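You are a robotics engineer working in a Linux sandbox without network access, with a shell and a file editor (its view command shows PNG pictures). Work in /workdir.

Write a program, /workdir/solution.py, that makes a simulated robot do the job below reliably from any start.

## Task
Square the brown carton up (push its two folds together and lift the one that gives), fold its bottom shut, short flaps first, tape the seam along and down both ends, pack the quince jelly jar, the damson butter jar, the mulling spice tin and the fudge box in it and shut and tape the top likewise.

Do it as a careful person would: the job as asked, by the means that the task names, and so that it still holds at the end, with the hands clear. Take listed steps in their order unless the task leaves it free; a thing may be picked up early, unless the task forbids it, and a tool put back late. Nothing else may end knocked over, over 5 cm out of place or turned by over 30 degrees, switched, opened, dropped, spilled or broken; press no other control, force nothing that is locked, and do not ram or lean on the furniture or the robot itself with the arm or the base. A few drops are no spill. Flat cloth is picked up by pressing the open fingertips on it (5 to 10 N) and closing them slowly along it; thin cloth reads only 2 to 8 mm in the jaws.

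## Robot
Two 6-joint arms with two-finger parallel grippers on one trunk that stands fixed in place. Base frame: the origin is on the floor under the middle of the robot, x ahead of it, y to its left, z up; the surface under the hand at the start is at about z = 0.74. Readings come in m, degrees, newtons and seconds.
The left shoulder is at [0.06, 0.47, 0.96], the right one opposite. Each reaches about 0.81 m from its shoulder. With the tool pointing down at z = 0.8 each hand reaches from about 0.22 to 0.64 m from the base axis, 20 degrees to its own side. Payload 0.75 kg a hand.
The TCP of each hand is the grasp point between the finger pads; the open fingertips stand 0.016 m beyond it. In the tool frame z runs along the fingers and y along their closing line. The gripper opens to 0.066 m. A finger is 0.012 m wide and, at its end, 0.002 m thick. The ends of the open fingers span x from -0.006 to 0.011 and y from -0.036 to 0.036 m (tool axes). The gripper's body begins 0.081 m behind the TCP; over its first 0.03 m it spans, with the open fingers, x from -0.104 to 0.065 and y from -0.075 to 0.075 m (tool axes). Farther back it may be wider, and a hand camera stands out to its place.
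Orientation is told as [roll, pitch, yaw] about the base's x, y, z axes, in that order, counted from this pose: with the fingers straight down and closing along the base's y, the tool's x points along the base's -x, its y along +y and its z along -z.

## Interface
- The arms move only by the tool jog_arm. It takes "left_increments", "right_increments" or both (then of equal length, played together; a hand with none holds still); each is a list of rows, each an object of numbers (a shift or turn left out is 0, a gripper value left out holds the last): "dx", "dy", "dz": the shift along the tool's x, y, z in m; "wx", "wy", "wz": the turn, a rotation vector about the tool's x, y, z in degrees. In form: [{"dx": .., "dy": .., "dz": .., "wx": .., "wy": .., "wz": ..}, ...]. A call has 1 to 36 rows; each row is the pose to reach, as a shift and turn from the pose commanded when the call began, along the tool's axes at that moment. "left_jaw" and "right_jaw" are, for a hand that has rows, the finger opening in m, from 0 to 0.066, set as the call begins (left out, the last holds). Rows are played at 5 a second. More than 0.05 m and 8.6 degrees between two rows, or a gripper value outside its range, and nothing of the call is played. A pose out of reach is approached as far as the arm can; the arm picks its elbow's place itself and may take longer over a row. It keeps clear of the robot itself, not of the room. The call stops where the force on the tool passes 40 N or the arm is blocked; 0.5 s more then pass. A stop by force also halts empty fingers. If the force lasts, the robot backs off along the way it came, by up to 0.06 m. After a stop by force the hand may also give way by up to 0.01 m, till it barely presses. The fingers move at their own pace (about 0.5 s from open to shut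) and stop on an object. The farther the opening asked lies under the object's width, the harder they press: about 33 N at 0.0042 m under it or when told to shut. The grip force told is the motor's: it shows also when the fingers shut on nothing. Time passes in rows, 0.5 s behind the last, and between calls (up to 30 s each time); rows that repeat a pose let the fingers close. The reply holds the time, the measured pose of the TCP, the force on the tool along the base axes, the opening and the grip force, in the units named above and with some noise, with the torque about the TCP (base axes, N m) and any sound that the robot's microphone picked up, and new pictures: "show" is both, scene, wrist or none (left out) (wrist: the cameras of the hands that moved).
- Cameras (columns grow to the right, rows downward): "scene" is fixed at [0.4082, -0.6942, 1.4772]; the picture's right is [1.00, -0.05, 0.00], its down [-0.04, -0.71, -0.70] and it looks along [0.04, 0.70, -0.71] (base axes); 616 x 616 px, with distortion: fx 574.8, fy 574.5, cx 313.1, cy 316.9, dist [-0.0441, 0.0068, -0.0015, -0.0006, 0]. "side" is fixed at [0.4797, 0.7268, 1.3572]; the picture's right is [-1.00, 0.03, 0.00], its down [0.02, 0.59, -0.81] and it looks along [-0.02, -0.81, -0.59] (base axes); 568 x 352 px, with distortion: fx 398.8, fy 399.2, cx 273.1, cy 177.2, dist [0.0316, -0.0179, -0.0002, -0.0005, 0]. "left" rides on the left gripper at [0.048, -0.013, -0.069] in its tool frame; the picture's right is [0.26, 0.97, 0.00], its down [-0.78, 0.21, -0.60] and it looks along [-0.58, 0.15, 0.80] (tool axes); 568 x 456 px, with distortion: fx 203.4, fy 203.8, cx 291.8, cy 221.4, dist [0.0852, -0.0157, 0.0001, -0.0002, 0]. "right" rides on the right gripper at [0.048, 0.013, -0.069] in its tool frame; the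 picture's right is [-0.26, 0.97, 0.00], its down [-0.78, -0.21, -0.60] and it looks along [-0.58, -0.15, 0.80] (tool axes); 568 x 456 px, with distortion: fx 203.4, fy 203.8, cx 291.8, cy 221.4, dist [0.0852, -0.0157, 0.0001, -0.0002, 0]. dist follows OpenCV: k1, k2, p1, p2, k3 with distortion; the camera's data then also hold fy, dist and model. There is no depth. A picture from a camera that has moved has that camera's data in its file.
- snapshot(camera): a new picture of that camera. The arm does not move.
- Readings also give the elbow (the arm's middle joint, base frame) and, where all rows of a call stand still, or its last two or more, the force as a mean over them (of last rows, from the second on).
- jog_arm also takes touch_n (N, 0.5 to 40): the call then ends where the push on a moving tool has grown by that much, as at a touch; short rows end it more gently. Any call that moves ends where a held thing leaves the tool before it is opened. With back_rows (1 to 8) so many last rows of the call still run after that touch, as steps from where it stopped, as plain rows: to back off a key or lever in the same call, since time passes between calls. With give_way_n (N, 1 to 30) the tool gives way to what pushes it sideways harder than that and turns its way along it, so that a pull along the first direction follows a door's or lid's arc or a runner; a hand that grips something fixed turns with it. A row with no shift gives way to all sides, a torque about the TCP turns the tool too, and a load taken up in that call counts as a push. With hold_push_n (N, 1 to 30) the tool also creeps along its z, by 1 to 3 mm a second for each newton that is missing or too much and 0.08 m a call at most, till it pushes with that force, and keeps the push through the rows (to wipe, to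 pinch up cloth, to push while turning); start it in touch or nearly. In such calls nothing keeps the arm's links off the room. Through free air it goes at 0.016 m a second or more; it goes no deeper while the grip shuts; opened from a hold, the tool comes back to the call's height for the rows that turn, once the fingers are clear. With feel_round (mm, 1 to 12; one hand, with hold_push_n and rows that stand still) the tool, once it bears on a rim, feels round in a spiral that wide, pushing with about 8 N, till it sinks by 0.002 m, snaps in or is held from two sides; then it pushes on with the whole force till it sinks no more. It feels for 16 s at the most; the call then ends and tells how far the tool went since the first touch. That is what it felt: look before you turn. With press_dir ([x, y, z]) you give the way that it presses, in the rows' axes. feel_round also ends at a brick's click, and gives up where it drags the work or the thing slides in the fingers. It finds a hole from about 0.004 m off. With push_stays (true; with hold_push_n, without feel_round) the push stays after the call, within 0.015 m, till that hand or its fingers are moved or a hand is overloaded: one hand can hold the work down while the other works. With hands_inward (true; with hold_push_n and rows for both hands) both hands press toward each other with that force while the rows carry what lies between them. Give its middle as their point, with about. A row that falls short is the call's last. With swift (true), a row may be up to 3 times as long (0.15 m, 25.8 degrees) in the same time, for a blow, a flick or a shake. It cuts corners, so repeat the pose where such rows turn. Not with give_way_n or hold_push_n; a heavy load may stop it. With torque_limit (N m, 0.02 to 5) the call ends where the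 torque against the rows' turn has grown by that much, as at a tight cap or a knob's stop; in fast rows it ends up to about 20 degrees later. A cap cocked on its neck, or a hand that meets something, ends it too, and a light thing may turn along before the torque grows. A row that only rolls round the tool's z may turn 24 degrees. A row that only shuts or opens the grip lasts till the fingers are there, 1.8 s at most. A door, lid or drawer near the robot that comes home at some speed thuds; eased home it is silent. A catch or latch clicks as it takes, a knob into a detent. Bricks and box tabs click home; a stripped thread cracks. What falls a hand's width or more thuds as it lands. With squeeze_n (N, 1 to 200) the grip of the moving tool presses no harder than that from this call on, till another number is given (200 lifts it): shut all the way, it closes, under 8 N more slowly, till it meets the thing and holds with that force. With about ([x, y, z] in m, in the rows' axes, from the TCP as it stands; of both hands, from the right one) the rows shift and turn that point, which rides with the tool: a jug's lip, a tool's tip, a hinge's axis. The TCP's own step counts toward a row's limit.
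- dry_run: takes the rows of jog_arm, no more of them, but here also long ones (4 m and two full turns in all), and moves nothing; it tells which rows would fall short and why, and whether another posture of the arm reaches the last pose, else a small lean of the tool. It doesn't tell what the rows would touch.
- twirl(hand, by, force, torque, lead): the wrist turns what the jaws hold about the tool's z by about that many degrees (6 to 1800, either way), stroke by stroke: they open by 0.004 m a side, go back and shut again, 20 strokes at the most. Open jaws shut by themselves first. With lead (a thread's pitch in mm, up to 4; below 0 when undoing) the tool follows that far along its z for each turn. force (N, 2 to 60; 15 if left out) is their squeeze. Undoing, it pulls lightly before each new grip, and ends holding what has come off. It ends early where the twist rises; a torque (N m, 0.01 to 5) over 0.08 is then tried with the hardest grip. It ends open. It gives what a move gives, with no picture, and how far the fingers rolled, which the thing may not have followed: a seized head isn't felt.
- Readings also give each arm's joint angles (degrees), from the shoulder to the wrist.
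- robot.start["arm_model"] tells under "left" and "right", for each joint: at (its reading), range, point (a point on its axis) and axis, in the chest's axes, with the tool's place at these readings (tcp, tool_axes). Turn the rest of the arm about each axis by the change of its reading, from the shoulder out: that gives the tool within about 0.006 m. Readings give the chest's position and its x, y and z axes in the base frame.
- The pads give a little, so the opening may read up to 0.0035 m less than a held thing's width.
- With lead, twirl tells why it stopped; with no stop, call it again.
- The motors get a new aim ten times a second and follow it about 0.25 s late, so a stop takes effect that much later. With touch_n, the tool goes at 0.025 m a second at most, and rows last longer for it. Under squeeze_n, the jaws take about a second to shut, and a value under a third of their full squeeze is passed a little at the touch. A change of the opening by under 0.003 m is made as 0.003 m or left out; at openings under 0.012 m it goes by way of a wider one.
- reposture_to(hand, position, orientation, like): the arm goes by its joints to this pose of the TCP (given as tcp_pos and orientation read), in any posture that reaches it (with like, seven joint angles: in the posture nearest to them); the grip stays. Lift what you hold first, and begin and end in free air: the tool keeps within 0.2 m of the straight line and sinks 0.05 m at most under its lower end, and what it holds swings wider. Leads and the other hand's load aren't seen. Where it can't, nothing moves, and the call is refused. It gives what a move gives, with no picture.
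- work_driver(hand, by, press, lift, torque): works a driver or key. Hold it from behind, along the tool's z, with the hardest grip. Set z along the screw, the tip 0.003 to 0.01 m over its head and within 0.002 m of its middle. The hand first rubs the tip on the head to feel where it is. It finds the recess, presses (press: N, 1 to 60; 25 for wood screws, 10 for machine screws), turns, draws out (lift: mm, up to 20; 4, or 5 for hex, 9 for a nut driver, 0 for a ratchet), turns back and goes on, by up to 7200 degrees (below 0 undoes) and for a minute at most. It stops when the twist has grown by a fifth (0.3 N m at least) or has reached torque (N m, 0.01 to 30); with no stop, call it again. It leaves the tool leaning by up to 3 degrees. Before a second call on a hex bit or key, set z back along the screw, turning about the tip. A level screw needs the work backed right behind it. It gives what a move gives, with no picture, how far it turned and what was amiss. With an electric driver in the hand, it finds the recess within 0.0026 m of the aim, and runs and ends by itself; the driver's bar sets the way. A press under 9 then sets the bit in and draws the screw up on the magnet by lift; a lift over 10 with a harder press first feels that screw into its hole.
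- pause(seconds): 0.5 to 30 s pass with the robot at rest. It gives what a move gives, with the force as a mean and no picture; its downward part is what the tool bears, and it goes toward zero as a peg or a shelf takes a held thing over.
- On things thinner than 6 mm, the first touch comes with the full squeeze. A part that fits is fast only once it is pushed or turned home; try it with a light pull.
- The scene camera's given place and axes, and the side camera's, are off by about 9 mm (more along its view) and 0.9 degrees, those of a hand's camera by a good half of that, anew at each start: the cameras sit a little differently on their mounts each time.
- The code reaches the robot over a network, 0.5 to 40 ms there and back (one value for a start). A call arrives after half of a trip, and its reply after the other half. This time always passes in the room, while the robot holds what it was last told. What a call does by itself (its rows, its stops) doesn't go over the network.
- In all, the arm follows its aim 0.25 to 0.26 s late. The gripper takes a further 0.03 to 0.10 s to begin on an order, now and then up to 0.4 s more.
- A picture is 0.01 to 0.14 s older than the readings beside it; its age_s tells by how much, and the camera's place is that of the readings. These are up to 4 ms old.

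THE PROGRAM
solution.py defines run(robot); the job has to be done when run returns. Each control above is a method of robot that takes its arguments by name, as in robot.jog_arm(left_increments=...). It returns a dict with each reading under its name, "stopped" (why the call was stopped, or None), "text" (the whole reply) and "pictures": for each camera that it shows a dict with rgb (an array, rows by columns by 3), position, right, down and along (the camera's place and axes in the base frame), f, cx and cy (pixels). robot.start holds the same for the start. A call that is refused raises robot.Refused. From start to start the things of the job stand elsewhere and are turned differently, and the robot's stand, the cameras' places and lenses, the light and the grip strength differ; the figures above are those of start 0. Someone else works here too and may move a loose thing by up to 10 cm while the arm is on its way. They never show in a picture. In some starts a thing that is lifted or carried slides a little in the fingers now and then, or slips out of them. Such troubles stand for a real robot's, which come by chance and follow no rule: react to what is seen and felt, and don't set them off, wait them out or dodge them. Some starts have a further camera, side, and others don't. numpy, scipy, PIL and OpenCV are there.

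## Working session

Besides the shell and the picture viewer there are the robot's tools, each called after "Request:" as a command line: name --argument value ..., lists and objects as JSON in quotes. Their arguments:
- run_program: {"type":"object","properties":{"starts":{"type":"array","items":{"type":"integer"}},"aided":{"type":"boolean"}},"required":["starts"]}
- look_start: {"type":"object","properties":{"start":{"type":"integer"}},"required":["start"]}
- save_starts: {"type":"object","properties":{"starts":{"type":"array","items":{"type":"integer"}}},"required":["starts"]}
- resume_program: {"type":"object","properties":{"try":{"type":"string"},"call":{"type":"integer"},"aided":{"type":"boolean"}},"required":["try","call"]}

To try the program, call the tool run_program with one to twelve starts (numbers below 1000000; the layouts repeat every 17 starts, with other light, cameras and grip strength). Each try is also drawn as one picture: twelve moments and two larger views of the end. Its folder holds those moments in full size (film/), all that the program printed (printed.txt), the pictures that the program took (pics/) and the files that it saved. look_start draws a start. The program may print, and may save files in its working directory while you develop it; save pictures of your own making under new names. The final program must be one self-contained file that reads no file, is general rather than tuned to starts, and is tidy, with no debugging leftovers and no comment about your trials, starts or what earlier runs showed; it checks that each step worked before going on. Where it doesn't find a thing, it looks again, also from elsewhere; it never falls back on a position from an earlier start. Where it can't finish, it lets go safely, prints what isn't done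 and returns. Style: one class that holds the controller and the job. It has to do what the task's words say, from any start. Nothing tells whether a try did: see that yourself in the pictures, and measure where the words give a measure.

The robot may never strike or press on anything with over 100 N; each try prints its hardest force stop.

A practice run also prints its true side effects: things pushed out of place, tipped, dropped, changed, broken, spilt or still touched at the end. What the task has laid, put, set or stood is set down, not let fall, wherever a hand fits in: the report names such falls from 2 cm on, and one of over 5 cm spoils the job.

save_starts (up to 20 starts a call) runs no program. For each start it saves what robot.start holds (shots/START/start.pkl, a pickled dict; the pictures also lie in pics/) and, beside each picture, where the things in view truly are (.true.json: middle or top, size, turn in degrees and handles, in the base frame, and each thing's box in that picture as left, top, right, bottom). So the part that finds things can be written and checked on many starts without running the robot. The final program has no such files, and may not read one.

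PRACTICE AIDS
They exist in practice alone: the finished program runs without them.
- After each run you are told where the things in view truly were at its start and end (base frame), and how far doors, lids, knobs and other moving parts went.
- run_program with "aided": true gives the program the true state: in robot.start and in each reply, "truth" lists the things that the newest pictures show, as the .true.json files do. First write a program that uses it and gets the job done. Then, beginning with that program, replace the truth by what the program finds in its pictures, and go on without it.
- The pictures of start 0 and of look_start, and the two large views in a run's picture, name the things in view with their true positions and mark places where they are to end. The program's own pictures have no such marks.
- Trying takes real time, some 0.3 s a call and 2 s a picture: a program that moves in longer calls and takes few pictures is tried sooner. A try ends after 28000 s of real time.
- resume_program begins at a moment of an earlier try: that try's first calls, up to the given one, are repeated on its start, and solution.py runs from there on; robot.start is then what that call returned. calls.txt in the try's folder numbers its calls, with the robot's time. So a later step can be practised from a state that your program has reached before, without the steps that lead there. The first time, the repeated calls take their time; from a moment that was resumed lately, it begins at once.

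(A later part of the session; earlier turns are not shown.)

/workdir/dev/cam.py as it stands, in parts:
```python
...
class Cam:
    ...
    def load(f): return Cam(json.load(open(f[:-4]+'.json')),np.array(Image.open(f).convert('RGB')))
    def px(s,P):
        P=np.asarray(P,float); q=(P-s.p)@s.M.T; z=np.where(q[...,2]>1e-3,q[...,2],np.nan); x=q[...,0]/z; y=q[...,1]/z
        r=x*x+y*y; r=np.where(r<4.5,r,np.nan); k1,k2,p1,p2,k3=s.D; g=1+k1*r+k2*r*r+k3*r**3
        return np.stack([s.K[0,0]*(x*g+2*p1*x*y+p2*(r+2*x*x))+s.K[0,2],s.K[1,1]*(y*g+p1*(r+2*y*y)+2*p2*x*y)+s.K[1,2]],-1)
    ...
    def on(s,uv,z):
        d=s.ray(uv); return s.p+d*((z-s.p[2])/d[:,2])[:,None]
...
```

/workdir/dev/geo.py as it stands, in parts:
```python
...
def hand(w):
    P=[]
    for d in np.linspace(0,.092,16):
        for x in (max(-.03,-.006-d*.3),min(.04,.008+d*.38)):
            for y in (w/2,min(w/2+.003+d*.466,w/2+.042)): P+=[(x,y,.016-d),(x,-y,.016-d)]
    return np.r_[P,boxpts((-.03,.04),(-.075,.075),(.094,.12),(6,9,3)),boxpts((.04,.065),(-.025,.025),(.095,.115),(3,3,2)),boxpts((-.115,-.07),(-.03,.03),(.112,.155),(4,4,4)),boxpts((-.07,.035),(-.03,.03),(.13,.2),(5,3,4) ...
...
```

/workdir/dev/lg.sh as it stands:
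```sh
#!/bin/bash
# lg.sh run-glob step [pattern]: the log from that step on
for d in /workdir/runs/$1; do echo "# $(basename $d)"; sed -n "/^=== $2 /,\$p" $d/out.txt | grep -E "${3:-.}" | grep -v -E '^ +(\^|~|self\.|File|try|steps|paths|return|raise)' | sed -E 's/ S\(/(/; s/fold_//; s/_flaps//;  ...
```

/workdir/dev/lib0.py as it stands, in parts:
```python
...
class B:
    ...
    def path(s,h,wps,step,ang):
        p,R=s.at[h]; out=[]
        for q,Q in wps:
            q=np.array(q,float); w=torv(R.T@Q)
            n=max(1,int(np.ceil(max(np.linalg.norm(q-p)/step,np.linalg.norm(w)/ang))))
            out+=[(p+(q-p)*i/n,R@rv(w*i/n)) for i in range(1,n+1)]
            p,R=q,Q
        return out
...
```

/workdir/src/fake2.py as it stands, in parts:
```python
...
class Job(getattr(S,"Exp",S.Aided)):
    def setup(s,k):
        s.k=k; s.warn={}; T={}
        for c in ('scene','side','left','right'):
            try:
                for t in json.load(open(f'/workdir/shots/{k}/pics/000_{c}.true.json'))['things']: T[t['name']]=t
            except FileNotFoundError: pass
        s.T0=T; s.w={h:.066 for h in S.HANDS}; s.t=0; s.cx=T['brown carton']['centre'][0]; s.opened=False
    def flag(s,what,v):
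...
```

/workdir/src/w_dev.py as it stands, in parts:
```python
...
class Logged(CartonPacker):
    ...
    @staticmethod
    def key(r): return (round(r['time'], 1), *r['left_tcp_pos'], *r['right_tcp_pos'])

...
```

```bash
cd /workdir; for s in 4 15 11 9 10; do W=165 dev/lg.sh "058_start$s" 3 | grep -v "^\(Trace\|===\)" | head -16; done; W=200 dev/lg.sh 058_start16 1 | tail -8; grep -h "raise_walls" runs/058_start*/out.txt | grep -o "C(.*th[0-9]*" | awk '{print $3}' | sort | uniq -c | tr '\n' ' '
```

```text
# 058_start4
 see(443,-121,866) A-19 t90 sk-1 F0 L1 N0 R0 
[88] short:527(443,-121,866) A-19 t90 sk-1 F0 L1 N0 R0 |l e=[-1 -1 -4] F=[2 -19 -1] w=40 |r e=[-1 2 2] F=[-20 -15 -7] w=66
 see(443,-121,866) A-19 t90 sk-1 F0 L1 N0 R0 
[93] short:530(424,-121,866) A-18 t90 sk0 F112 L1 N0 R0 |l e=[0 -2 0] F=[-4 13 1] w=40 |r e=[3 -1 7] F=[25 16 8] w=66
[94] short:532(445,-134,866) A-17 t90 sk2 F106 L1 N88 R0 |l e=[0 -5 19] F=[2 -10 13] w=40
[95] short:533(430,-134,866) A-19 t90 sk3 F107 L1 N100 R0 |r e=[3 2 3] F=[18 14 2] w=66
[96] short:535(430,-134,866) A-19 t90 sk3 F106 L1 N91 R0 |l e=[0 -2 -4] F=[4 -20 -1] w=40
[97] twist_left_flap:546(430,-134,866) A-19 t90 sk3 F106 L1 N90 R0 |l e=[1 -1 -3] F=[1 -16 -6] w=50
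 see(430,-134,866) A-19 t90 sk3 F106 L1 N90 R0 
[102] twist_left_flap:549(430,-134,866) A-19 t90 sk3 F106 L1 N90 R0 |l e=[0 1 0] F=[-4 15 4] w=50
[103] twist_left_flap:550(431,-138,866) A-18 t90 sk3 F106 L1 N90 R0 |l e=[2 1 0] F=[-5 10 4] w=3
[104] twist_left_flap:551(434,-140,866) A-14 t90 sk2 F106 L48 N90 R0 |l e=[5 2 21] F=[-5 25 14] w=7
[106] right_flap:563(429,-144,867) A-15 t90 sk2 F104 L54 N85 R0 |l e=[0 -2 17] F=[2 -13 3] w=6
[106] right_flap:563(429,-144,867) A-15 t90 sk2 F104 L54 N85 R0 |r e=[1 0 1] F=[-7 -6 -1] w=65
RuntimeError: the right arm was blocked
# 058_start15
 see(376,-110,866) A-20 t90 sk-4 F0 L2 N1 R1 
[92] short:527(376,-110,866) A-20 t90 sk-4 F0 L2 N1 R1 |l e=[-2 0 -4] F=[-2 -16 -1] w=40 |r e=[-2 1 1] F=[-15 -13 -6] w=66
 see(376,-110,866) A-20 t90 sk-4 F0 L2 N1 R1 
[97] short:530(356,-103,866) A-20 t90 sk2 F108 L0 N1 R1 |l e=[-2 -1 1] F=[-2 12 2] w=40 |r e=[2 -1 6] F=[17 12 6] w=65
[98] short:532(378,-115,866) A-19 t90 sk2 F102 L0 N101 R1 |l e=[0 -3 11] F=[0 -4 9] w=40
[99] short:533(331,-110,866) A-24 t90 sk2 F117 L-1 N98 R0 |r e=[3 1 10] F=[11 10 5] w=66
[100] short:535(328,-108,866) A-25 t90 sk1 F117 L-1 N55 R-1 |l e=[0 0 -3] F=[1 -17 -2] w=40
[101] twist_left_flap:546(328,-108,866) A-25 t90 sk1 F117 L-1 N55 R-1 |l e=[0 -1 -4] F=[0 -13 -6] w=50
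 see(328,-108,866) A-25 t90 sk1 F117 L-1 N55 R-1 
[106] twist_left_flap:549(328,-108,866) A-25 t90 sk1 F117 L-1 N55 R-1 |l e=[-1 0 0] F=[-3 12 3] w=50
[107] twist_left_flap:550(328,-114,866) A-22 t90 sk2 F116 L2 N55 R-1 |l e=[1 0 1] F=[0 12 3] w=3
[109] twist_left_flap:551(316,-148,863) A-18 t86 sk3 F116 L9 N56 R-1 |r e=[-1 3 10] F=[-11 -9 1] w=65
[109] twist_left_flap:551(316,-148,863) A-18 t86 sk3 F116 L9 N56 R-1 |l e=[0 0 2] F=[-1 -10 -1] w=19
RuntimeError: the left arm was blocked
# 058_start11
 see(365,-114,866) A-23 t90 sk4 F0 L-1 N0 R0 
[90] short:527(365,-114,866) A-23 t90 sk4 F0 L-1 N0 R0 |l e=[-1 0 -3] F=[-1 -16 -1] w=40 |r e=[-1 1 -1] F=[-6 -5 0] w=66
 see(365,-114,866) A-23 t90 sk4 F0 L-1 N0 R0 
[95] short:530(352,-108,866) A-24 t90 sk2 F105 L-2 N0 R0 |l e=[-1 -1 1] F=[-1 10 3] w=40 |r e=[4 -1 7] F=[16 11 4] w=66
[96] short:532(366,-124,866) A-19 t90 sk2 F102 L-2 N107 R0 |l e=[2 -1 9] F=[1 -5 9] w=40
[97] short:533(337,-124,866) A-26 t90 sk3 F102 L1 N106 R0 |r e=[7 -1 14] F=[10 5 11] w=66
[98] short:535(336,-124,866) A-26 t90 sk2 F102 L1 N59 R0 |l e=[0 -1 -3] F=[1 -17 -2] w=40
[99] twist_left_flap:546(336,-124,866) A-26 t90 sk2 F102 L1 N59 R0 |l e=[-1 0 -3] F=[0 -13 -6] w=50
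 see(336,-124,866) A-26 t90 sk2 F102 L1 N59 R0 
[104] twist_left_flap:549(336,-124,866) A-26 t90 sk2 F103 L1 N59 R0 |l e=[-1 1 0] F=[-2 12 2] w=50
[105] twist_left_flap:550(338,-119,866) A-29 t90 sk0 F103 L-1 N59 R0 |l e=[-1 -1 0] F=[-3 9 2] w=3
[107] twist_left_flap:551(334,-143,864) A-17 t86 sk3 F103 L10 N60 R0 |r e=[0 2 12] F=[-10 -10 4] w=66
[107] twist_left_flap:551(334,-143,864) A-17 t86 sk3 F103 L10 N60 R0 |l e=[0 0 0] F=[-1 -15 -1] w=15
RuntimeError: the left arm was blocked
# 058_start9
 see(438,-115,866) A-19 t90 sk7 F0 L-1 N0 R1 
[175] short:527(438,-115,866) A-19 t90 sk7 F0 L-1 N0 R1 |l e=[37 -14 -9] F=[2 -18 -1] w=40 |r e=[0 3 1] F=[-22 -17 -8] w=66
 see(438,-115,866) A-19 t90 sk7 F0 L-1 N0 R1 
[180] short:530(448,-130,866) A-16 t90 sk3 F101 L-2 N1 R1 |l e=[32 -17 0] F=[-9 13 2] w=40 |r e=[12 -6 11] F=[14 4 2] w=66
[182] short:532(450,-150,866) A-12 t90 sk2 F98 L-1 N17 R1 |r e=[15 -11 13] F=[29 10 14] w=66
[182] short:532(450,-150,866) A-12 t90 sk2 F98 L-1 N17 R1 |l e=[-9 -4 0] F=[-1 -18 2] w=40
RuntimeError: the left arm was blocked
# 058_start10
 see(294,-138,913) A-58 t84 sk3 F0 L2 N-3 R1 
[90] short:527(308,-145,898) A-59 t88 sk6 L1 N-1 R1 |l e=[-2 -1 -3] F=[-2 0 3] w=40 |r e=[-1 1 -2] F=[9 12 2] w=66
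 see(308,-145,898) A-59 t88 sk6 L1 N-1 R1 
[95] short:530(306,-146,898) A-59 t88 sk6 L1 N-1 R1 |l e=[1 -3 0] F=[-3 8 4] w=40 |r e=[4 0 1] F=[2 2 6] w=66
[96] short:532(335,-216,866) A-45 t90 sk10 F0 L1 N-1 R1 |l e=[0 0 0] F=[0 -1 4] w=40
[97] short:533(325,-202,876) A-45 t91 sk10 F0 L1 N-2 R1 |r e=[1 1 1] F=[1 0 7] w=66
[98] short:535(325,-202,876) A-45 t91 sk10 F0 L1 N-2 R1 |l e=[0 -1 -3] F=[3 -12 -4] w=40
[99] twist_left_flap:546(325,-202,877) A-45 t91 sk10 F0 L1 N-2 R1 |l e=[0 -1 -4] F=[4 -11 -6] w=50
 see(325,-202,877) A-45 t91 sk10 F0 L1 N-2 R1 
[105] twist_left_flap:549(315,-218,867) A-57 t90 sk12 F0 L1 N3 R1 |r e=[15 -10 4] F=[14 -16 7] w=61
[105] twist_left_flap:549(315,-218,867) A-57 t90 sk12 F0 L1 N3 R1 |l e=[-4 0 0] F=[-5 6 1] w=47
RuntimeError: the left arm was blocked
[50] raise_walls:458 C(409,-264,742) y-88 t0 th128 |l e=[0 0 -6] F=[10 -13 -11] w=0 |r e=[2 4 8] F=[2 3 9] w=0
[51] raise_walls:458 C(408,-269,742) y-88 t0 th135 |l e=[-1 0 -5] F=[10 -13 -10] w=0 |r e=[1 1 4] F=[0 0 16] w=0
[52] raise_walls:458 C(413,-261,742) y-88 t0 th135 |l e=[0 1 -5] F=[10 -13 -11] w=0 |r e=[5 0 11] F=[-11 -9 18] w=0
[53] raise_walls:458 C(418,-253,742) y-88 t0 th135 |l e=[0 1 -7] F=[10 -13 -12] w=0 |r e=[10 1 18] F=[-12 -13 25] w=0
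[54] raise_walls:458 C(422,-247,742) y-88 t0 th135 |l e=[0 1 -7] F=[10 -12 -11] w=0 |r e=[13 0 26] F=[-14 -17 32] w=0
[55] raise_walls:463 C(408,-278,742) y-88 t0 th76 |l e=[0 0 0] F=[-1 1 0] w=0 |r e=[0 0 0] F=[-4 -1 2] w=0 STOP stopped in row 11 (right hand): the force on the tool passed its limit at 51 N (the read
=== FAILED File "solution.py", line 999, in work
RuntimeError: the right arm was blocked
     72 t0      10 t1       2 t10       8 t2       4 t4       1 t5       2 t7       7 t8       1 t9 
```

```bash
cd /workdir; W=150 dev/lg.sh 058_start10 1 "raise|stand|square|see" | head -30;  W=150 dev/lg.sh 058_start9 1 "raise|stand|square|see|centre" | head -40
```

```text
# 058_start10
=== 1 square the carton up call=12 W=27
[49] raise_walls:456 C(401,-201,745) y-87 t1 th77 |l e=[0 4 -11] F=[0 3 -10] w=0 |r e=[1 -3 2] F=[-10 -7 -2] w=0
[50] raise_walls:456 C(399,-232,755) y-85 t7 th98 |l e=[1 4 -12] F=[12 -14 -12] w=0 |r e=[3 -2 4] F=[-11 -9 2] w=0
[51] raise_walls:456 C(398,-246,749) y-89 t4 th126 |l e=[1 4 -8] F=[4 -4 0] w=0 |r e=[0 -3 -1] F=[12 7 0] w=0
[52] raise_walls:458 C(401,-240,750) y-90 t4 th131 |l e=[-1 5 -10] F=[10 -11 -12] w=0 |r e=[1 -2 0] F=[10 5 0] w=0
[53] raise_walls:458 C(404,-237,751) y-92 t4 th135 |l e=[-1 4 -10] F=[10 -12 -13] w=0 |r e=[2 -3 2] F=[2 0 6] w=0
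[54] raise_walls:458 C(392,-224,751) y-83 t5 th135 |l e=[-2 3 -8] F=[8 -8 -12] w=0 |r e=[4 -6 4] F=[-9 -13 7] w=0
[55] raise_walls:458 C(392,-224,749) y-83 t4 th135 |l e=[-2 3 -6] F=[6 -6 -11] w=0 |r e=[11 -11 10] F=[-6 -18 14] w=0 dam[374 109 785]t4
[56] raise_walls:463 C(414,-254,742) y-87 t0 th64 |l e=[2 0 4] F=[-2 4 0] w=0 |r e=[3 1 4] F=[0 0 4] w=0
[57] square_up:385 C(414,-254,742) y-87 t0 th64 |l e=[1 0 -8] F=[0 1 -7] w=0 |r e=[0 0 -2] F=[0 1 -9] w=0
[58] square_up:386 C(414,-254,742) y-87 t0 th64 |l e=[0 0 -5] F=[5 -9 -2] w=0 |r e=[0 -1 -1] F=[10 -1 4] w=0
=== 2 stand it bottom up call=62 W=228
[63] stand_up:471 C(414,-254,742) y-87 t0 th64 |r e=[1 0 -1] F=[2 10 3] w=66
[68] stand_up:473 C(414,-254,742) y-87 t0 th64 |r e=[-2 1 0] F=[-6 -7 3] w=66
[69] stand_up:475 C(419,-253,742) y-86 t0 th64 |r e=[1 3 1] F=[-5 -3 9] w=66
[70] stand_up:476 C(413,-259,747) y-86 t3 th67 |r e=[2 3 1] F=[-4 -3 3] w=3
[71] stand_up:477 C(402,-277,814) y-85 t8 th76 |r e=[4 -2 -6] F=[-2 0 -13] w=3
[72] stand_up:485(312,-70,920) A-42 t91 sk3 F0 L5 N0 R1 |l e=[-3 0 -3] F=[2 11 -2] w=0 |r e=[9 -2 1] F=[10 7 6] w=6
[73] stand_up:488(310,-69,904) A-45 t95 sk-9 L9 N0 R1 |r e=[8 -1 13] F=[8 5 13] w=8
[74] stand_up:489(311,-68,904) A-45 t95 sk-9 L9 N0 R1 |r e=[9 0 18] F=[16 14 23] w=8
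[75] stand_up:490(314,-67,903) A-43 t93 sk-7 L8 N1 R1 |r e=[3 0 6] F=[11 14 2] w=7
 see(314,-67,903) A-43 t93 sk-7 L7 N1 R1 
[80] stand_up:494(314,-67,903) A-43 t93 sk-7 L7 N0 R1 |l e=[-1 1 0] F=[0 11 1] w=0
[81] stand_up:496(321,-74,898) A-41 t92 sk-10 L6 N0 R1 |l e=[-4 -2 0] F=[-5 16 2] w=0
[82] stand_up:497(321,-74,898) A-40 t92 sk-9 L6 N0 R1 |l e=[0 0 -3] F=[2 -13 -3] w=0
[83] stand_up:498(321,-74,898) A-40 t92 sk-9 L6 N-3 R1 |l e=[0 -1 -4] F=[0 -8 -3] w=40
[84] stand_up:499(328,-68,899) A-38 t92 sk-6 L1 N-2 R1 |r e=[5 -1 8] F=[3 1 -3] w=50
[85] stand_up:501(294,-138,913) A-58 t84 sk3 F0 L2 N-3 R1 |r e=[0 0 -2] F=[10 16 4] w=50
 see(294,-138,913) A-58 t84 sk3 F0 L2 N-3 R1 
# 058_start9
=== 1 square the carton up call=12 W=25
[13] centre_carton:372 C(370,-190,742) y-90 t0 th2 |r e=[2 -1 1] F=[-11 -5 2] w=66
[14] centre_carton:373 C(370,-190,742) y-90 t0 th2 |r e=[2 1 2] F=[4 0 6] w=66
[15] centre_carton:374 C(370,-190,742) y-90 t0 th2 |r e=[1 1 2] F=[3 1 6] w=66
[16] centre_carton:374 C(370,-190,742) y-90 t0 th2 |r e=[1 1 2] F=[2 1 5] w=66
[17] centre_carton:374 C(370,-190,742) y-90 t0 th2 |r e=[1 1 4] F=[0 -2 13] w=66
[18] centre_carton:374 C(370,-190,742) y-90 t0 th2 |r e=[1 2 8] F=[-7 -7 24] w=66
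[19] centre_carton:375 C(407,-160,742) y-91 t0 th2 |r e=[3 1 12] F=[-17 -11 22] w=66
[20] centre_carton:377 C(405,-162,742) y-91 t0 th2 |r e=[-2 0 -3] F=[1 0 -8] w=66
[46] square_up:385 C(406,-173,742) y-90 t0 th2 |l e=[1 0 -6] F=[-1 0 -7] w=0 |r e=[-1 -1 -3] F=[-1 1 -8] w=0
[47] square_up:386 C(406,-173,742) y-90 t0 th2 |l e=[0 0 -3] F=[1 0 -7] w=0 |r e=[0 -1 0] F=[3 1 -8] w=0
[75] square_up:385 C(406,-140,742) y-90 t0 th2 |l e=[0 0 -4] F=[0 -1 -8] w=0 |r e=[2 0 -1] F=[-1 0 -9] w=0
[76] square_up:386 C(406,-140,742) y-90 t0 th2 |l e=[2 1 -3] F=[1 0 -7] w=0 |r e=[1 0 -2] F=[3 -1 -8] w=0
[104] square_up:385 C(406,-109,742) y-90 t0 th2 |l e=[0 -1 -4] F=[0 1 -8] w=0 |r e=[2 -2 -1] F=[-1 0 -8] w=0
[105] square_up:386 C(406,-109,742) y-90 t0 th2 |l e=[2 1 -4] F=[1 -2 -6] w=0 |r e=[-1 3 -2] F=[2 -1 -9] w=0
[129] raise_walls:456 C(409,-114,746) y-86 t2 th70 |l e=[-1 4 -10] F=[1 0 -10] w=0 |r e=[2 -3 0] F=[-11 -10 0] w=0
[130] raise_walls:456 C(410,-172,758) y-83 t8 th92 |l e=[1 2 -8] F=[9 -11 -11] w=0 |r e=[2 -1 2] F=[-11 -10 0] w=0
[131] raise_walls:456 C(415,-173,742) y-82 t0 th118 |l e=[1 1 -3] F=[2 -2 3] w=0 |r e=[1 0 1] F=[12 8 1] w=0
[132] raise_walls:458 C(420,-176,742) y-85 t0 th126 |l e=[2 1 -3] F=[4 -4 -3] w=0 |r e=[1 0 0] F=[13 8 -1] w=0
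[133] raise_walls:458 C(420,-174,742) y-85 t0 th131 |l e=[1 1 -7] F=[8 -8 -11] w=0 |r e=[3 0 0] F=[1 -1 6] w=0
[134] raise_walls:458 C(422,-173,742) y-86 t0 th135 |l e=[1 1 -6] F=[9 -8 -11] w=0 |r e=[4 -1 0] F=[-10 -11 4] w=0
[135] raise_walls:458 C(425,-168,742) y-87 t0 th135 |l e=[4 3 -5] F=[9 -4 -11] w=0 |r e=[7 -3 7] F=[-8 -14 10] w=0
[136] raise_walls:458 C(428,-160,742) y-87 t0 th135 |l e=[4 4 -6] F=[10 -6 -12] w=0 |r e=[10 -2 14] F=[-9 -16 18] w=0 qui[327 148 784]t2
[137] raise_walls:463 C(417,-183,742) y-81 t0 th83 |l e=[2 0 -1] F=[1 1 -7] w=0 |r e=[0 1 -1] F=[13 3 -4] w=0
[138] square_up:385 C(417,-183,742) y-81 t0 th83 |l e=[-1 1 -7] F=[6 -4 -8] w=0 |r e=[1 1 -1] F=[0 0 -9] w=0
[139] square_up:386 C(417,-183,742) y-81 t0 th83 |l e=[1 0 -3] F=[10 -14 4] w=0 |r e=[0 0 -3] F=[10 1 6] w=0
=== 2 stand it bottom up call=143 W=485
[144] stand_up:471 C(417,-183,742) y-81 t0 th83 |r e=[1 1 -1] F=[1 0 7] w=66
[149] stand_up:473 C(419,-183,742) y-81 t1 th83 |r e=[0 0 -1] F=[-4 -10 2] w=66
[150] stand_up:475 C(437,-179,742) y-83 t0 th83 |r e=[1 2 -1] F=[-5 -8 8] w=66
[151] stand_up:476 C(424,-181,755) y-82 t5 th82 |r e=[1 3 -1] F=[-2 -3 6] w=2
[152] stand_up:477 C(430,-193,832) y-84 t5 th82 |r e=[1 -1 -4] F=[-1 -1 -12] w=2
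[153] stand_up:485(403,-118,896) A-21 t90 sk14 F0 L-2 N0 R1 |l e=[2 1 1] F=[2 11 -2] w=0 |r e=[1 2 9] F=[10 14 4] w=2
[154] stand_up:488(406,-120,887) A-19 t93 sk15 F0 L2 N0 R1 |r e=[4 3 18] F=[6 6 10] w=3
[155] stand_up:489(408,-120,886) A-19 t93 sk15 F0 L2 N0 R1 |r e=[5 2 18] F=[9 11 13] w=3
[156] stand_up:489(408,-120,886) A-19 t93 sk15 F0 L2 N0 R1 |r e=[5 2 18] F=[8 7 13] w=4
[157] stand_up:489(409,-120,885) A-19 t93 sk15 F0 L2 N0 R1 |r e=[6 2 17] F=[6 5 16] w=4
[158] stand_up:489(410,-120,885) A-19 t93 sk15 F0 L1 N0 R1 |r e=[6 3 18] F=[6 6 19] w=4
[159] stand_up:489(412,-117,883) A-19 t93 sk15 F0 L2 N0 R1 |r e=[7 5 23] F=[12 15 25] w=4
```

```bash
cd /workdir; ls runs/058_start10/film; python3 - <<'EOF'
import pickle,glob
for s in (9,10):
    L=pickle.load(open(f'/workdir/runs/058_start{s}/looks.pkl','rb'))
    print(s,[(l['at'][0],l['n'],list(l['pics'])) for l in L if l['step']>=2])
EOF
ls runs/058_start9/pics | grep -v json | tr '\n' ' '; ls runs/058_start10/pics | grep -v json | tr '\n' ' '
```

```text
00_0s.png
01_6s.png
02_19s.png
03_21s.png
04_38s.png
05_50s.png
06_60s.png
07_74s.png
08_90s.png
09_93s.png
10_110s.png
11_113s.png
9 [('stand_up', 148, ['left', 'right', 'side', 'scene']), ('stand_up', 164, ['left', 'right', 'side', 'scene']), ('shut_flaps', 174, ['left', 'right', 'side', 'scene']), ('fold_short_flaps', 179, ['left', 'right', 'side', 'scene'])]
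10 [('stand_up', 67, ['left', 'right', 'side', 'scene']), ('stand_up', 79, ['left', 'right', 'side', 'scene']), ('shut_flaps', 89, ['left', 'right', 'side', 'scene']), ('fold_short_flaps', 94, ['left', 'right', 'side', 'scene']), ('twist_left_flap', 103, ['left', 'right', 'side', 'scene'])]
000_left.png 000_right.png 000_scene.png 000_side.png 004_left.png 005_right.png 006_side.png 007_scene.png 009_left.png 010_scene.png 011_right.png 012_scene.png 023_left.png 024_right.png 025_side.png 026_scene.png 028_left.png 029_right.png 030_side.png 031_scene.png 053_left.png 054_right.png 055_side.png 056_scene.png 058_left.png 059_right.png 060_side.png 061_scene.png 085_left.png 086_right.png 087_side.png 088_scene.png 090_left.png 091_right.png 092_side.png 093_scene.png 117_left.png 118_right.png 119_side.png 120_scene.png 122_left.png 123_right.png 124_side.png 125_scene.png 156_left.png 157_right.png 158_side.png 159_scene.png 161_left.png 162_right.png 163_side.png 164_scene.png 180_left.png 181_right.png 182_side.png 183_scene.png 191_left.png 192_right.png 193_side.png 194_scene.png 196_left.png 197_right.png 198_side.png 199_scene.png 204_scene.png 205_right.png 206_left.png 207_side.png 000_left.png 000_right.png 000_scene.png 000_side.png 004_left.png 005_right.png 006_side.png 007_scene.png 009_left.png 010_scene.png 011_right.png 012_scene.png 024_left.png 025_right.png 026_side.png 027_scene.png 029_left.png 030_right.png 031_side.png 032_scene.png 067_left.png 068_right.png 069_side.png 070_scene.png 072_left.png 073_right.png 074_side.png 075_scene.png 086_left.png 087_right.png 088_side.png 089_scene.png 098_left.png 099_right.png 100_side.png 101_scene.png 103_left.png 104_right.png 105_side.png 106_scene.png 114_left.png 115_right.png 116_side.png 117_scene.png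 120_scene.png 121_right.png 122_left.png 123_side.png 
```

```bash
cd /workdir; python3 dev/mont.py n=3 w=500 runs/058_start10/pics/0{88_side,89_scene,86_left}.png runs/058_start9/pics/18{2_side,3_scene,0_left}.png; W=150 dev/lg.sh 058_start9 2 | sed -n 13,24p
```

```text
6
[158] stand_up:489(410,-120,885) A-19 t93 sk15 F0 L1 N0 R1 |r e=[6 3 18] F=[6 6 19] w=4
[159] stand_up:489(412,-117,883) A-19 t93 sk15 F0 L2 N0 R1 |r e=[7 5 23] F=[12 15 25] w=4
[160] stand_up:490(415,-111,884) A-19 t90 sk14 F0 L0 N0 R1 |r e=[3 5 12] F=[10 13 4] w=3
 see(415,-111,884) A-19 t90 sk14 F0 L0 N0 R1 
[165] stand_up:494(418,-112,883) A-19 t90 sk13 F0 L0 N0 R1 |l e=[-2 1 1] F=[-4 18 1] w=0
[166] stand_up:496(450,-122,892) A-19 t88 sk-13 F0 L-1 N0 R1 |l e=[-4 1 0] F=[-6 21 1] w=0
[167] stand_up:497(450,-122,892) A-19 t88 sk-13 F0 L-1 N0 R1 |l e=[37 -13 -1] F=[5 -17 -1] w=0
[168] stand_up:498(428,-116,883) A-19 t88 sk4 F0 L-1 N0 R1 |l e=[38 -15 -9] F=[4 -20 0] w=40
[169] stand_up:499(438,-115,866) A-19 t90 sk7 F0 L-1 N0 R1 |r e=[3 5 12] F=[11 14 4] w=50
[170] stand_up:501(438,-115,866) A-19 t90 sk7 F0 L-1 N0 R1 |r e=[-1 -1 -9] F=[0 0 -8] w=50
=== 3 fold the bottom shut call=170 W=638
 see(438,-115,866) A-19 t90 sk7 F0 L-1 N0 R1 
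```

View /tmp/m.png

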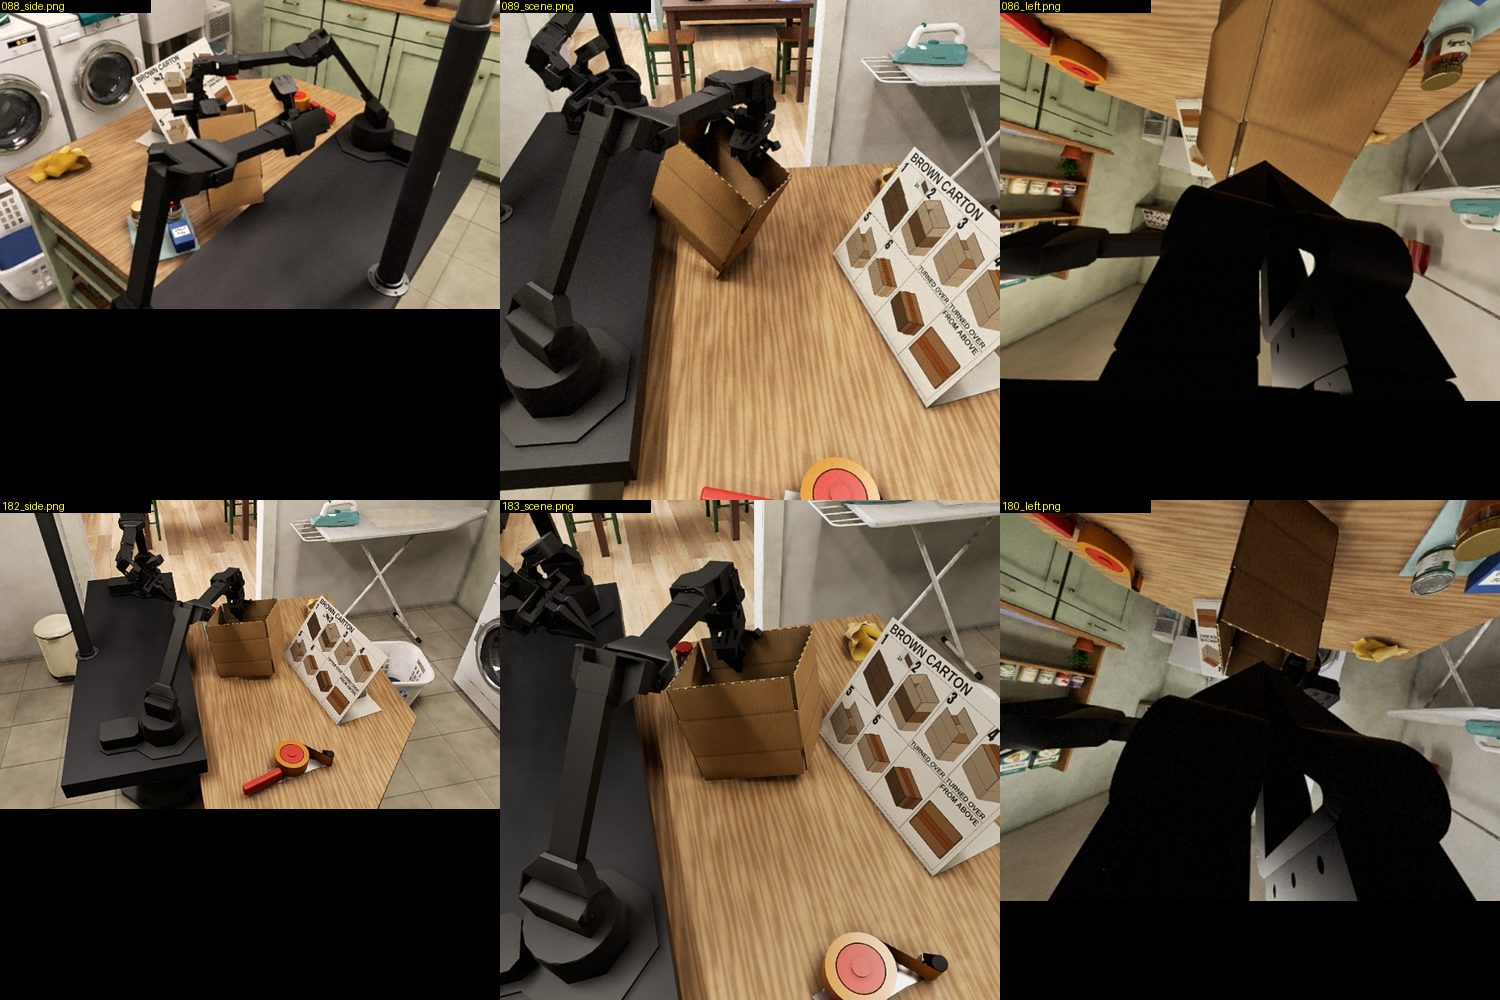

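```bash
cd /workdir/dev; python3 - <<'EOF'
from cam import *
import numpy as np
c=Cam.load('/workdir/runs/058_start10/pics/089_scene.png')
k=616/500
print(c.on(np.array([[160,150],[150,300],[138,440]])*k,0.833))
c=Cam.load('/workdir/runs/058_start9/pics/183_scene.png')
print(c.on(np.array([[620-500,590-500],[650-500,800-500],[675-500,990-500]])*k,0.833))
import pickle
for s,n in ((10,72),(9,153),(9,159)):
    L=pickle.load(open(f'/workdir/runs/058_start{s}/log.pkl','rb'))
    r=[l for l in L if l['n']==n][0]['L']
    print(s,r['right_tcp_pos'],r['right_orientation'],r['right_joint angles'],r['left_tcp_pos'],r['left_joint angles'],r['time'])
    for t in r['truth']:
        if 'wall' in t['name'] or t['name']=='brown carton' or 'leaf' in t['name'] or 'jar' in t['name'] or 'tin' in t['name']: print('   ',t['name'],t['centre'],t.get('yaw'),t.get('tilt'))
L=pickle.load(open(f'/workdir/runs/058_start9/log.pkl','rb'))
for n in (166,167): 
    r=[l for l in L if l['n']==n][0]['L']; print(r['text'][:300].replace('\n',' | '), r['left_joint angles'])
EOF
python3 mont.py n=3 w=500 /workdir/runs/058_start10/film/0[678]*.png
```

```text
[[ 0.16607502  0.29399268  0.833     ]
 [ 0.18307594 -0.29468633  0.833     ]
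 [ 0.18594219 -0.56282122  0.833     ]]
[[ 0.1936837   0.57803625  0.833     ]
 [ 0.18597028 -0.23223003  0.833     ]
 [ 0.17752341 -0.56830055  0.833     ]]
10 [0.3979, -0.0391, 0.9607] [-0.9, -0.4, 154.1] [51.7, 42.1, 0.0, 44.4, 0.5, 92.6, -102.4] [0.1384, -0.03, 1.053] [98.1, 18.1, 0.0, 80.6, -50.7, 73.6, 87.9] 73.9
    brown carton [0.258, -0.124, 0.92] -42.0 91
    quince jelly jar [0.421, 0.183, 0.784] -115.0 0
    damson butter jar [0.374, 0.106, 0.784] -117.0 0
    mulling spice tin [0.335, 0.234, 0.773] -129.0 0
    brown carton back wall [0.366, -0.015, 0.915] None None
    brown carton right wall [0.393, -0.141, 0.885] None None
    brown carton left wall [0.232, 0.002, 0.949] None None
9 [0.3901, -0.0353, 0.9693] [-0.8, -0.1, 157.7] [52.7, 41.8, 0.0, 43.4, 0.2, 94.1, -105.0] [0.1429, -0.0297, 1.0572] [97.5, 17.8, 0.0, 80.0, -50.2, 73.7, 86.8] 135.3
    brown carton [0.36, -0.181, 0.896] -21.0 90
    quince jelly jar [0.328, 0.147, 0.784] 103.0 0
    damson butter jar [0.322, 0.236, 0.784] 99.0 0
    mulling spice tin [0.427, 0.152, 0.773] 85.0 0
    brown carton back wall [0.447, -0.056, 0.906] None None
    brown carton left wall [0.302, -0.08, 0.874] None None
    brown carton right wall [0.505, -0.157, 0.928] None None
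9 [0.3955, -0.0326, 0.9269] [-2.6, 0.8, 158.3] [52.5, 41.2, 0.0, 52.7, -0.1, 83.4, -105.9] [0.1425, -0.0301, 1.0572] [97.6, 17.9, 0.0, 79.9, -50.3, 73.8, 86.8] 141.3
    brown carton [0.369, -0.181, 0.883] -19.0 93
    quince jelly jar [0.328, 0.147, 0.784] 103.0 0
    damson butter jar [0.322, 0.236, 0.784] 99.0 0
    mulling spice tin [0.427, 0.152, 0.773] 85.0 0
    brown carton back wall [0.454, -0.053, 0.883] None None
    brown carton left wall [0.308, -0.082, 0.863] None None
    brown carton right wall [0.516, -0.153, 0.903] None None
time: 146.5 | left_tcp_pos: [0.3188, -0.1156, 0.9416] | left_orientation: [-0.6, -49.5, -18.8] | left_wrist_force: [-6.5, 20.7, 0.7] | left_ft_torque: [0.19, -0.08, 0.22] | left_grip_width: 0.0 | left_grasp_force: 26.2 | left_joint angles: [77.8, 44.7, 0.0, 56.9, -49.2, 58.5, 78.0] | left_elbow: [0.1141, 0.2219, 1. [77.8, 44.7, 0.0, 56.9, -49.2, 58.5, 78.0]
time: 147.2 | left_tcp_pos: [0.3189, -0.1161, 0.9406] | left_orientation: [-0.7, -49.5, -18.6] | left_wrist_force: [5.1, -17.4, -1.0] | left_ft_torque: [0.0, 0.06, -0.03] | left_grip_width: 0.0 | left_grasp_force: 26.0 | left_joint angles: [77.8, 44.9, 0.0, 56.7, -49.2, 58.6, 78.2] | left_elbow: [0.1141, 0.2219, 1. [77.8, 44.9, 0.0, 56.7, -49.2, 58.6, 78.2]
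3
```

View /tmp/m.png

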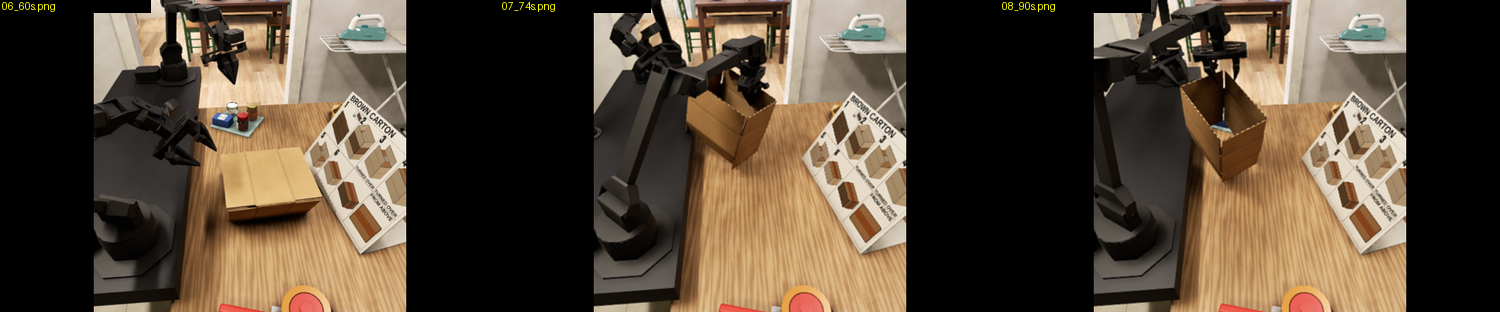

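```bash
cd /workdir/dev; python3 - <<'EOF'
import pickle,glob,numpy as np
for d in sorted(glob.glob('/workdir/runs/05[78]_start*')):
    L=pickle.load(open(d+'/log.pkl','rb')); out=''
    S=[l for l in L if l.get('at',('',))[0]=='stand_up']
    k=[i for i,l in enumerate(S) if l['L']['right_grip_width']<.012]
    if not k: continue
    for l in S[k[0]:k[0]+3]:
        r=l['L']; T={t['name'].replace('brown carton ',''):t for t in r['truth']}
        from scipy.spatial.transform import Rotation as R
        A=R.from_euler('xyz',r['right_orientation'],degrees=True).as_matrix()@np.diag([-1,1,-1.])
        if 'back wall' in T:
            o=A.T@(np.array(T['back wall']['centre'])-r['right_tcp_pos']); out+=f' off{np.round(o*1000).astype(int)}'
        if 'left wall' in T and 'right wall' in T:
            v=A.T@(np.array(T['left wall']['centre'])-T['right wall']['centre']); out+=f' roll{np.degrees(np.arctan(v[2]/v[0])):.0f} yaw{np.degrees(np.arctan(v[1]/v[0])):.0f}'
        out+=f" w{r['right_grip_width']*1000:.0f} |"
    print(d[-11:],out)
EOF
```

```text
/057_start0  off[ 9 -3 58] roll2 yaw0 w3 | off[10 -1 59] roll2 yaw1 w3 | off[ 2  2 55] roll5 yaw0 w3 |
/057_start1  off[10  0 52] roll2 yaw0 w3 | off[10 -1 52] roll2 yaw0 w2 | off[20 -3 58] roll1 yaw0 w2 |
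057_start10  off[ 11 -12  79] roll-0 yaw2 w3 | off[-3 18 79] roll1 yaw3 w3 | off[-48  -1  64] roll17 yaw3 w3 |
057_start11  off[11 -9 77] roll0 yaw1 w2 | off[12 -8 77] roll-0 yaw1 w2 | off[ 9 -2 69] roll3 yaw2 w2 |
057_start12  off[14 -8 72] roll-0 yaw3 w3 | off[17 -5 72] roll-1 yaw4 w3 | off[ 6  3 64] roll2 yaw3 w3 |
057_start14  off[11  6 52] roll-0 yaw-1 w3 | off[ 8  9 52] roll0 yaw-2 w3 | off[ 2 -6 56] roll1 yaw-2 w3 |
057_start15  off[12 -2 57] roll1 yaw0 w3 | off[12  0 58] roll1 yaw0 w2 | off[ 3  0 54] roll4 yaw1 w3 |
/057_start2  off[10 -4 58] roll2 yaw0 w3 | off[10 -3 58] roll2 yaw0 w3 | off[11  3 57] roll1 yaw1 w3 |
/057_start5  off[14  5 56] roll-1 yaw0 w3 | off[11  9 57] roll-0 yaw2 w3 | off[-9 -2 54] roll6 yaw2 w3 |
/057_start6  off[ 7 -3 56] roll3 yaw0 w3 | off[ 8 -2 56] roll3 yaw1 w2 | off[17  0 57] roll-1 yaw1 w2 |
/057_start7  off[10 -6 60] roll-1 yaw2 w2 | off[11 -7 60] roll-2 yaw2 w2 | off[32  0 67] roll-7 yaw3 w2 |
058_start10  off[10  1 56] roll1 yaw1 w3 | off[ 5 11 55] roll2 yaw3 w3 | off[-39  -7  46] roll17 yaw16 w6 |
058_start11  off[  5 -11  67] roll7 yaw1 w3 | off[ 8 -9 67] roll6 yaw1 w3 | off[ 7  6 60] roll8 yaw1 w3 |
058_start12  off[ 9 -9 76] roll1 yaw3 w2 | off[12 -6 76] roll1 yaw3 w2 | off[ 3  1 67] roll4 yaw4 w2 |
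058_start13  off[12 -8 62] roll-1 yaw3 w2 | off[15 -8 63] roll-1 yaw3 w2 | off[11  6 55] roll1 yaw3 w2 |
058_start14  off[10  6 51] roll-0 yaw-1 w3 | off[ 9  9 52] roll0 yaw-2 w3 | off[ 2 -6 55] roll0 yaw-3 w3 |
058_start15  off[10 -3 58] roll1 yaw-0 w3 | off[10  1 58] roll1 yaw0 w2 | off[ 1  2 54] roll5 yaw0 w2 |
/058_start3  off[  7 -11  77] roll2 yaw0 w2 | off[12 -9 78] roll1 yaw0 w2 | off[11  4 69] roll2 yaw-0 w2 |
/058_start4  off[12 -2 58] roll-4 yaw0 w2 | off[13 -6 58] roll-5 yaw0 w2 | off[55 -4 62] roll-16 yaw1 w2 |
/058_start5  off[13  5 58] roll-1 yaw0 w3 | off[10  9 57] roll-0 yaw1 w3 | off[-10  -2  53] roll6 yaw1 w3 |
/058_start8  off[13 -3 59] roll-0 yaw3 w3 | off[15 -3 59] roll-1 yaw4 w3 | off[17  2 56] roll-1 yaw3 w3 |
/058_start9  off[10 -8 67] roll-2 yaw-2 w2 | off[ 15 -14  67] roll-3 yaw-2 w2 | off[61 -2 63] roll-14 yaw-2 w2 |
```

```bash
cd /workdir/dev; cat > ov.py <<'EOF'
"overlay the read arm on a scene/side picture"
import sys,pickle,glob,numpy as np,cv2
from cam import *
import geo
from scipy.spatial.transform import Rotation as R
from PIL import Image
def pics_of(d,look):
    out={}
    fs=sorted(glob.glob(d+'/pics/*.png'))
    for c,p in look['pics'].items():
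        for f in fs:
            if f.endswith('_'+c+'.png') and abs(int(f.split('/')[-1][:3])-look['n'])<12 and int(np.array(Image.open(f).convert('RGB')).sum())==p['sum']: out[c]=f
    return out
if __name__=='__main__':
    ims=[]
    for spec in sys.argv[1:]:
        run,name,idx,cam=spec.split(':'); d='/workdir/runs/'+run
        l=[l for l in pickle.load(open(d+'/looks.pkl','rb')) if l['at'][0]==name][int(idx)]
        c=Cam.load(pics_of(d,l)[cam]); im=cv2.resize(np.uint8(255*(c.rgb/255.)**.55),None,fx=3,fy=3,interpolation=cv2.INTER_CUBIC); r=l['L']
        for h in ('left','right'):
            A=R.from_euler('xyz',r[h+'_orientation'],degrees=True).as_matrix()@np.diag([-1,1,-1.])
            P=r[h+'_tcp_pos']+geo.hand(r[h+'_grip_width'])@A.T
            for u in c.px(np.r_[P,[r[h+'_elbow']],[r[h+'_tcp_pos']-.2*A[:,2]]]):
                if np.isfinite(u).all(): cv2.circle(im,tuple(int(x) for x in u*3+1),2,(0,255,0),-1)
        u=(c.px(np.array(r['right_tcp_pos'])+[0,0,.05])*3).astype(int); im=np.pad(im,((400,400),(400,400),(0,0)))
        ims.append(im[u[1]+50:u[1]+750,u[0]+50:u[0]+750])
    Image.fromarray(np.hstack(ims)).save('/tmp/m.png')
EOF
python3 ov.py 058_start4:stand_up:1:scene 058_start9:stand_up:1:scene
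```

```text
Traceback (most recent call last):
  File "/workdir/dev/ov.py", line 19, in <module>
    c=Cam.load(pics_of(d,l)[cam]); im=cv2.resize(np.uint8(255*(c.rgb/255.)**.55),None,fx=3,fy=3,interpolation=cv2.INTER_CUBIC); r=l['L']
               ~~~~~~~~~~~~^^^^^
KeyError: 'scene'
```

View /tmp/m.png

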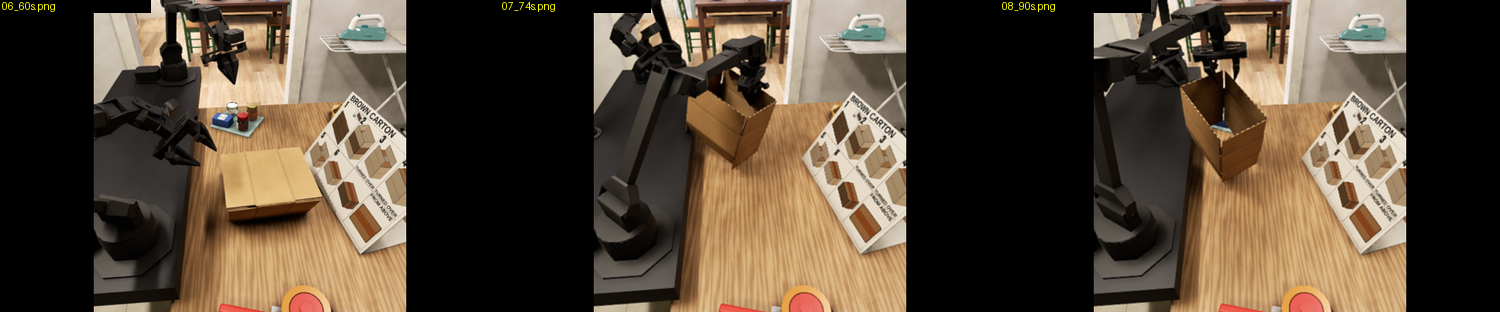

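```bash
cd /workdir/dev; python3 - <<'EOF'
s=open('ov.py').read()
a=s.index('def pics_of'); b=s.index("if __name__")
s=s[:a]+'''import os
def sums(d):
    if not os.path.exists(d+'/sums.pkl'):
        pickle.dump({f:int(np.array(Image.open(f).convert('RGB')).sum()) for f in sorted(glob.glob(d+'/pics/*.png'))},open(d+'/sums.pkl','wb'))
    return pickle.load(open(d+'/sums.pkl','rb'))
def pics_of(d,look):
    S=sums(d); return {c:f for c,p in look['pics'].items() for f,v in S.items() if v==p['sum'] and f.endswith('_'+c+'.png')}
'''+s[b:]
open('ov.py','w').write(s)
EOF
python3 ov.py 058_start4:stand_up:1:scene 058_start9:stand_up:1:scene; python3 -c "
import pickle,ov
d='/workdir/runs/058_start4'
for l in pickle.load(open(d+'/looks.pkl','rb'))[:8]: print(l['n'],ov.pics_of(d,l))"
```

```text
7 {'left': '/workdir/runs/058_start4/pics/004_left.png', 'right': '/workdir/runs/058_start4/pics/005_right.png', 'side': '/workdir/runs/058_start4/pics/006_side.png', 'scene': '/workdir/runs/058_start4/pics/007_scene.png'}
10 {'left': '/workdir/runs/058_start4/pics/009_left.png', 'scene': '/workdir/runs/058_start4/pics/010_scene.png'}
12 {'right': '/workdir/runs/058_start4/pics/011_right.png', 'scene': '/workdir/runs/058_start4/pics/012_scene.png'}
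23 {'left': '/workdir/runs/058_start4/pics/022_left.png', 'right': '/workdir/runs/058_start4/pics/023_right.png', 'side': '/workdir/runs/058_start4/pics/024_side.png', 'scene': '/workdir/runs/058_start4/pics/025_scene.png'}
28 {'left': '/workdir/runs/058_start4/pics/027_left.png', 'right': '/workdir/runs/058_start4/pics/028_right.png', 'side': '/workdir/runs/058_start4/pics/029_side.png', 'scene': '/workdir/runs/058_start4/pics/030_scene.png'}
57 {'left': '/workdir/runs/058_start4/pics/061_left.png', 'right': '/workdir/runs/058_start4/pics/062_right.png', 'side': '/workdir/runs/058_start4/pics/063_side.png', 'scene': '/workdir/runs/058_start4/pics/064_scene.png'}
62 {'left': '/workdir/runs/058_start4/pics/066_left.png', 'right': '/workdir/runs/058_start4/pics/067_right.png', 'side': '/workdir/runs/058_start4/pics/068_side.png', 'scene': '/workdir/runs/058_start4/pics/069_scene.png'}
77 {'left': '/workdir/runs/058_start4/pics/084_left.png', 'right': '/workdir/runs/058_start4/pics/085_right.png', 'side': '/workdir/runs/058_start4/pics/086_side.png', 'scene': '/workdir/runs/058_start4/pics/087_scene.png'}
```

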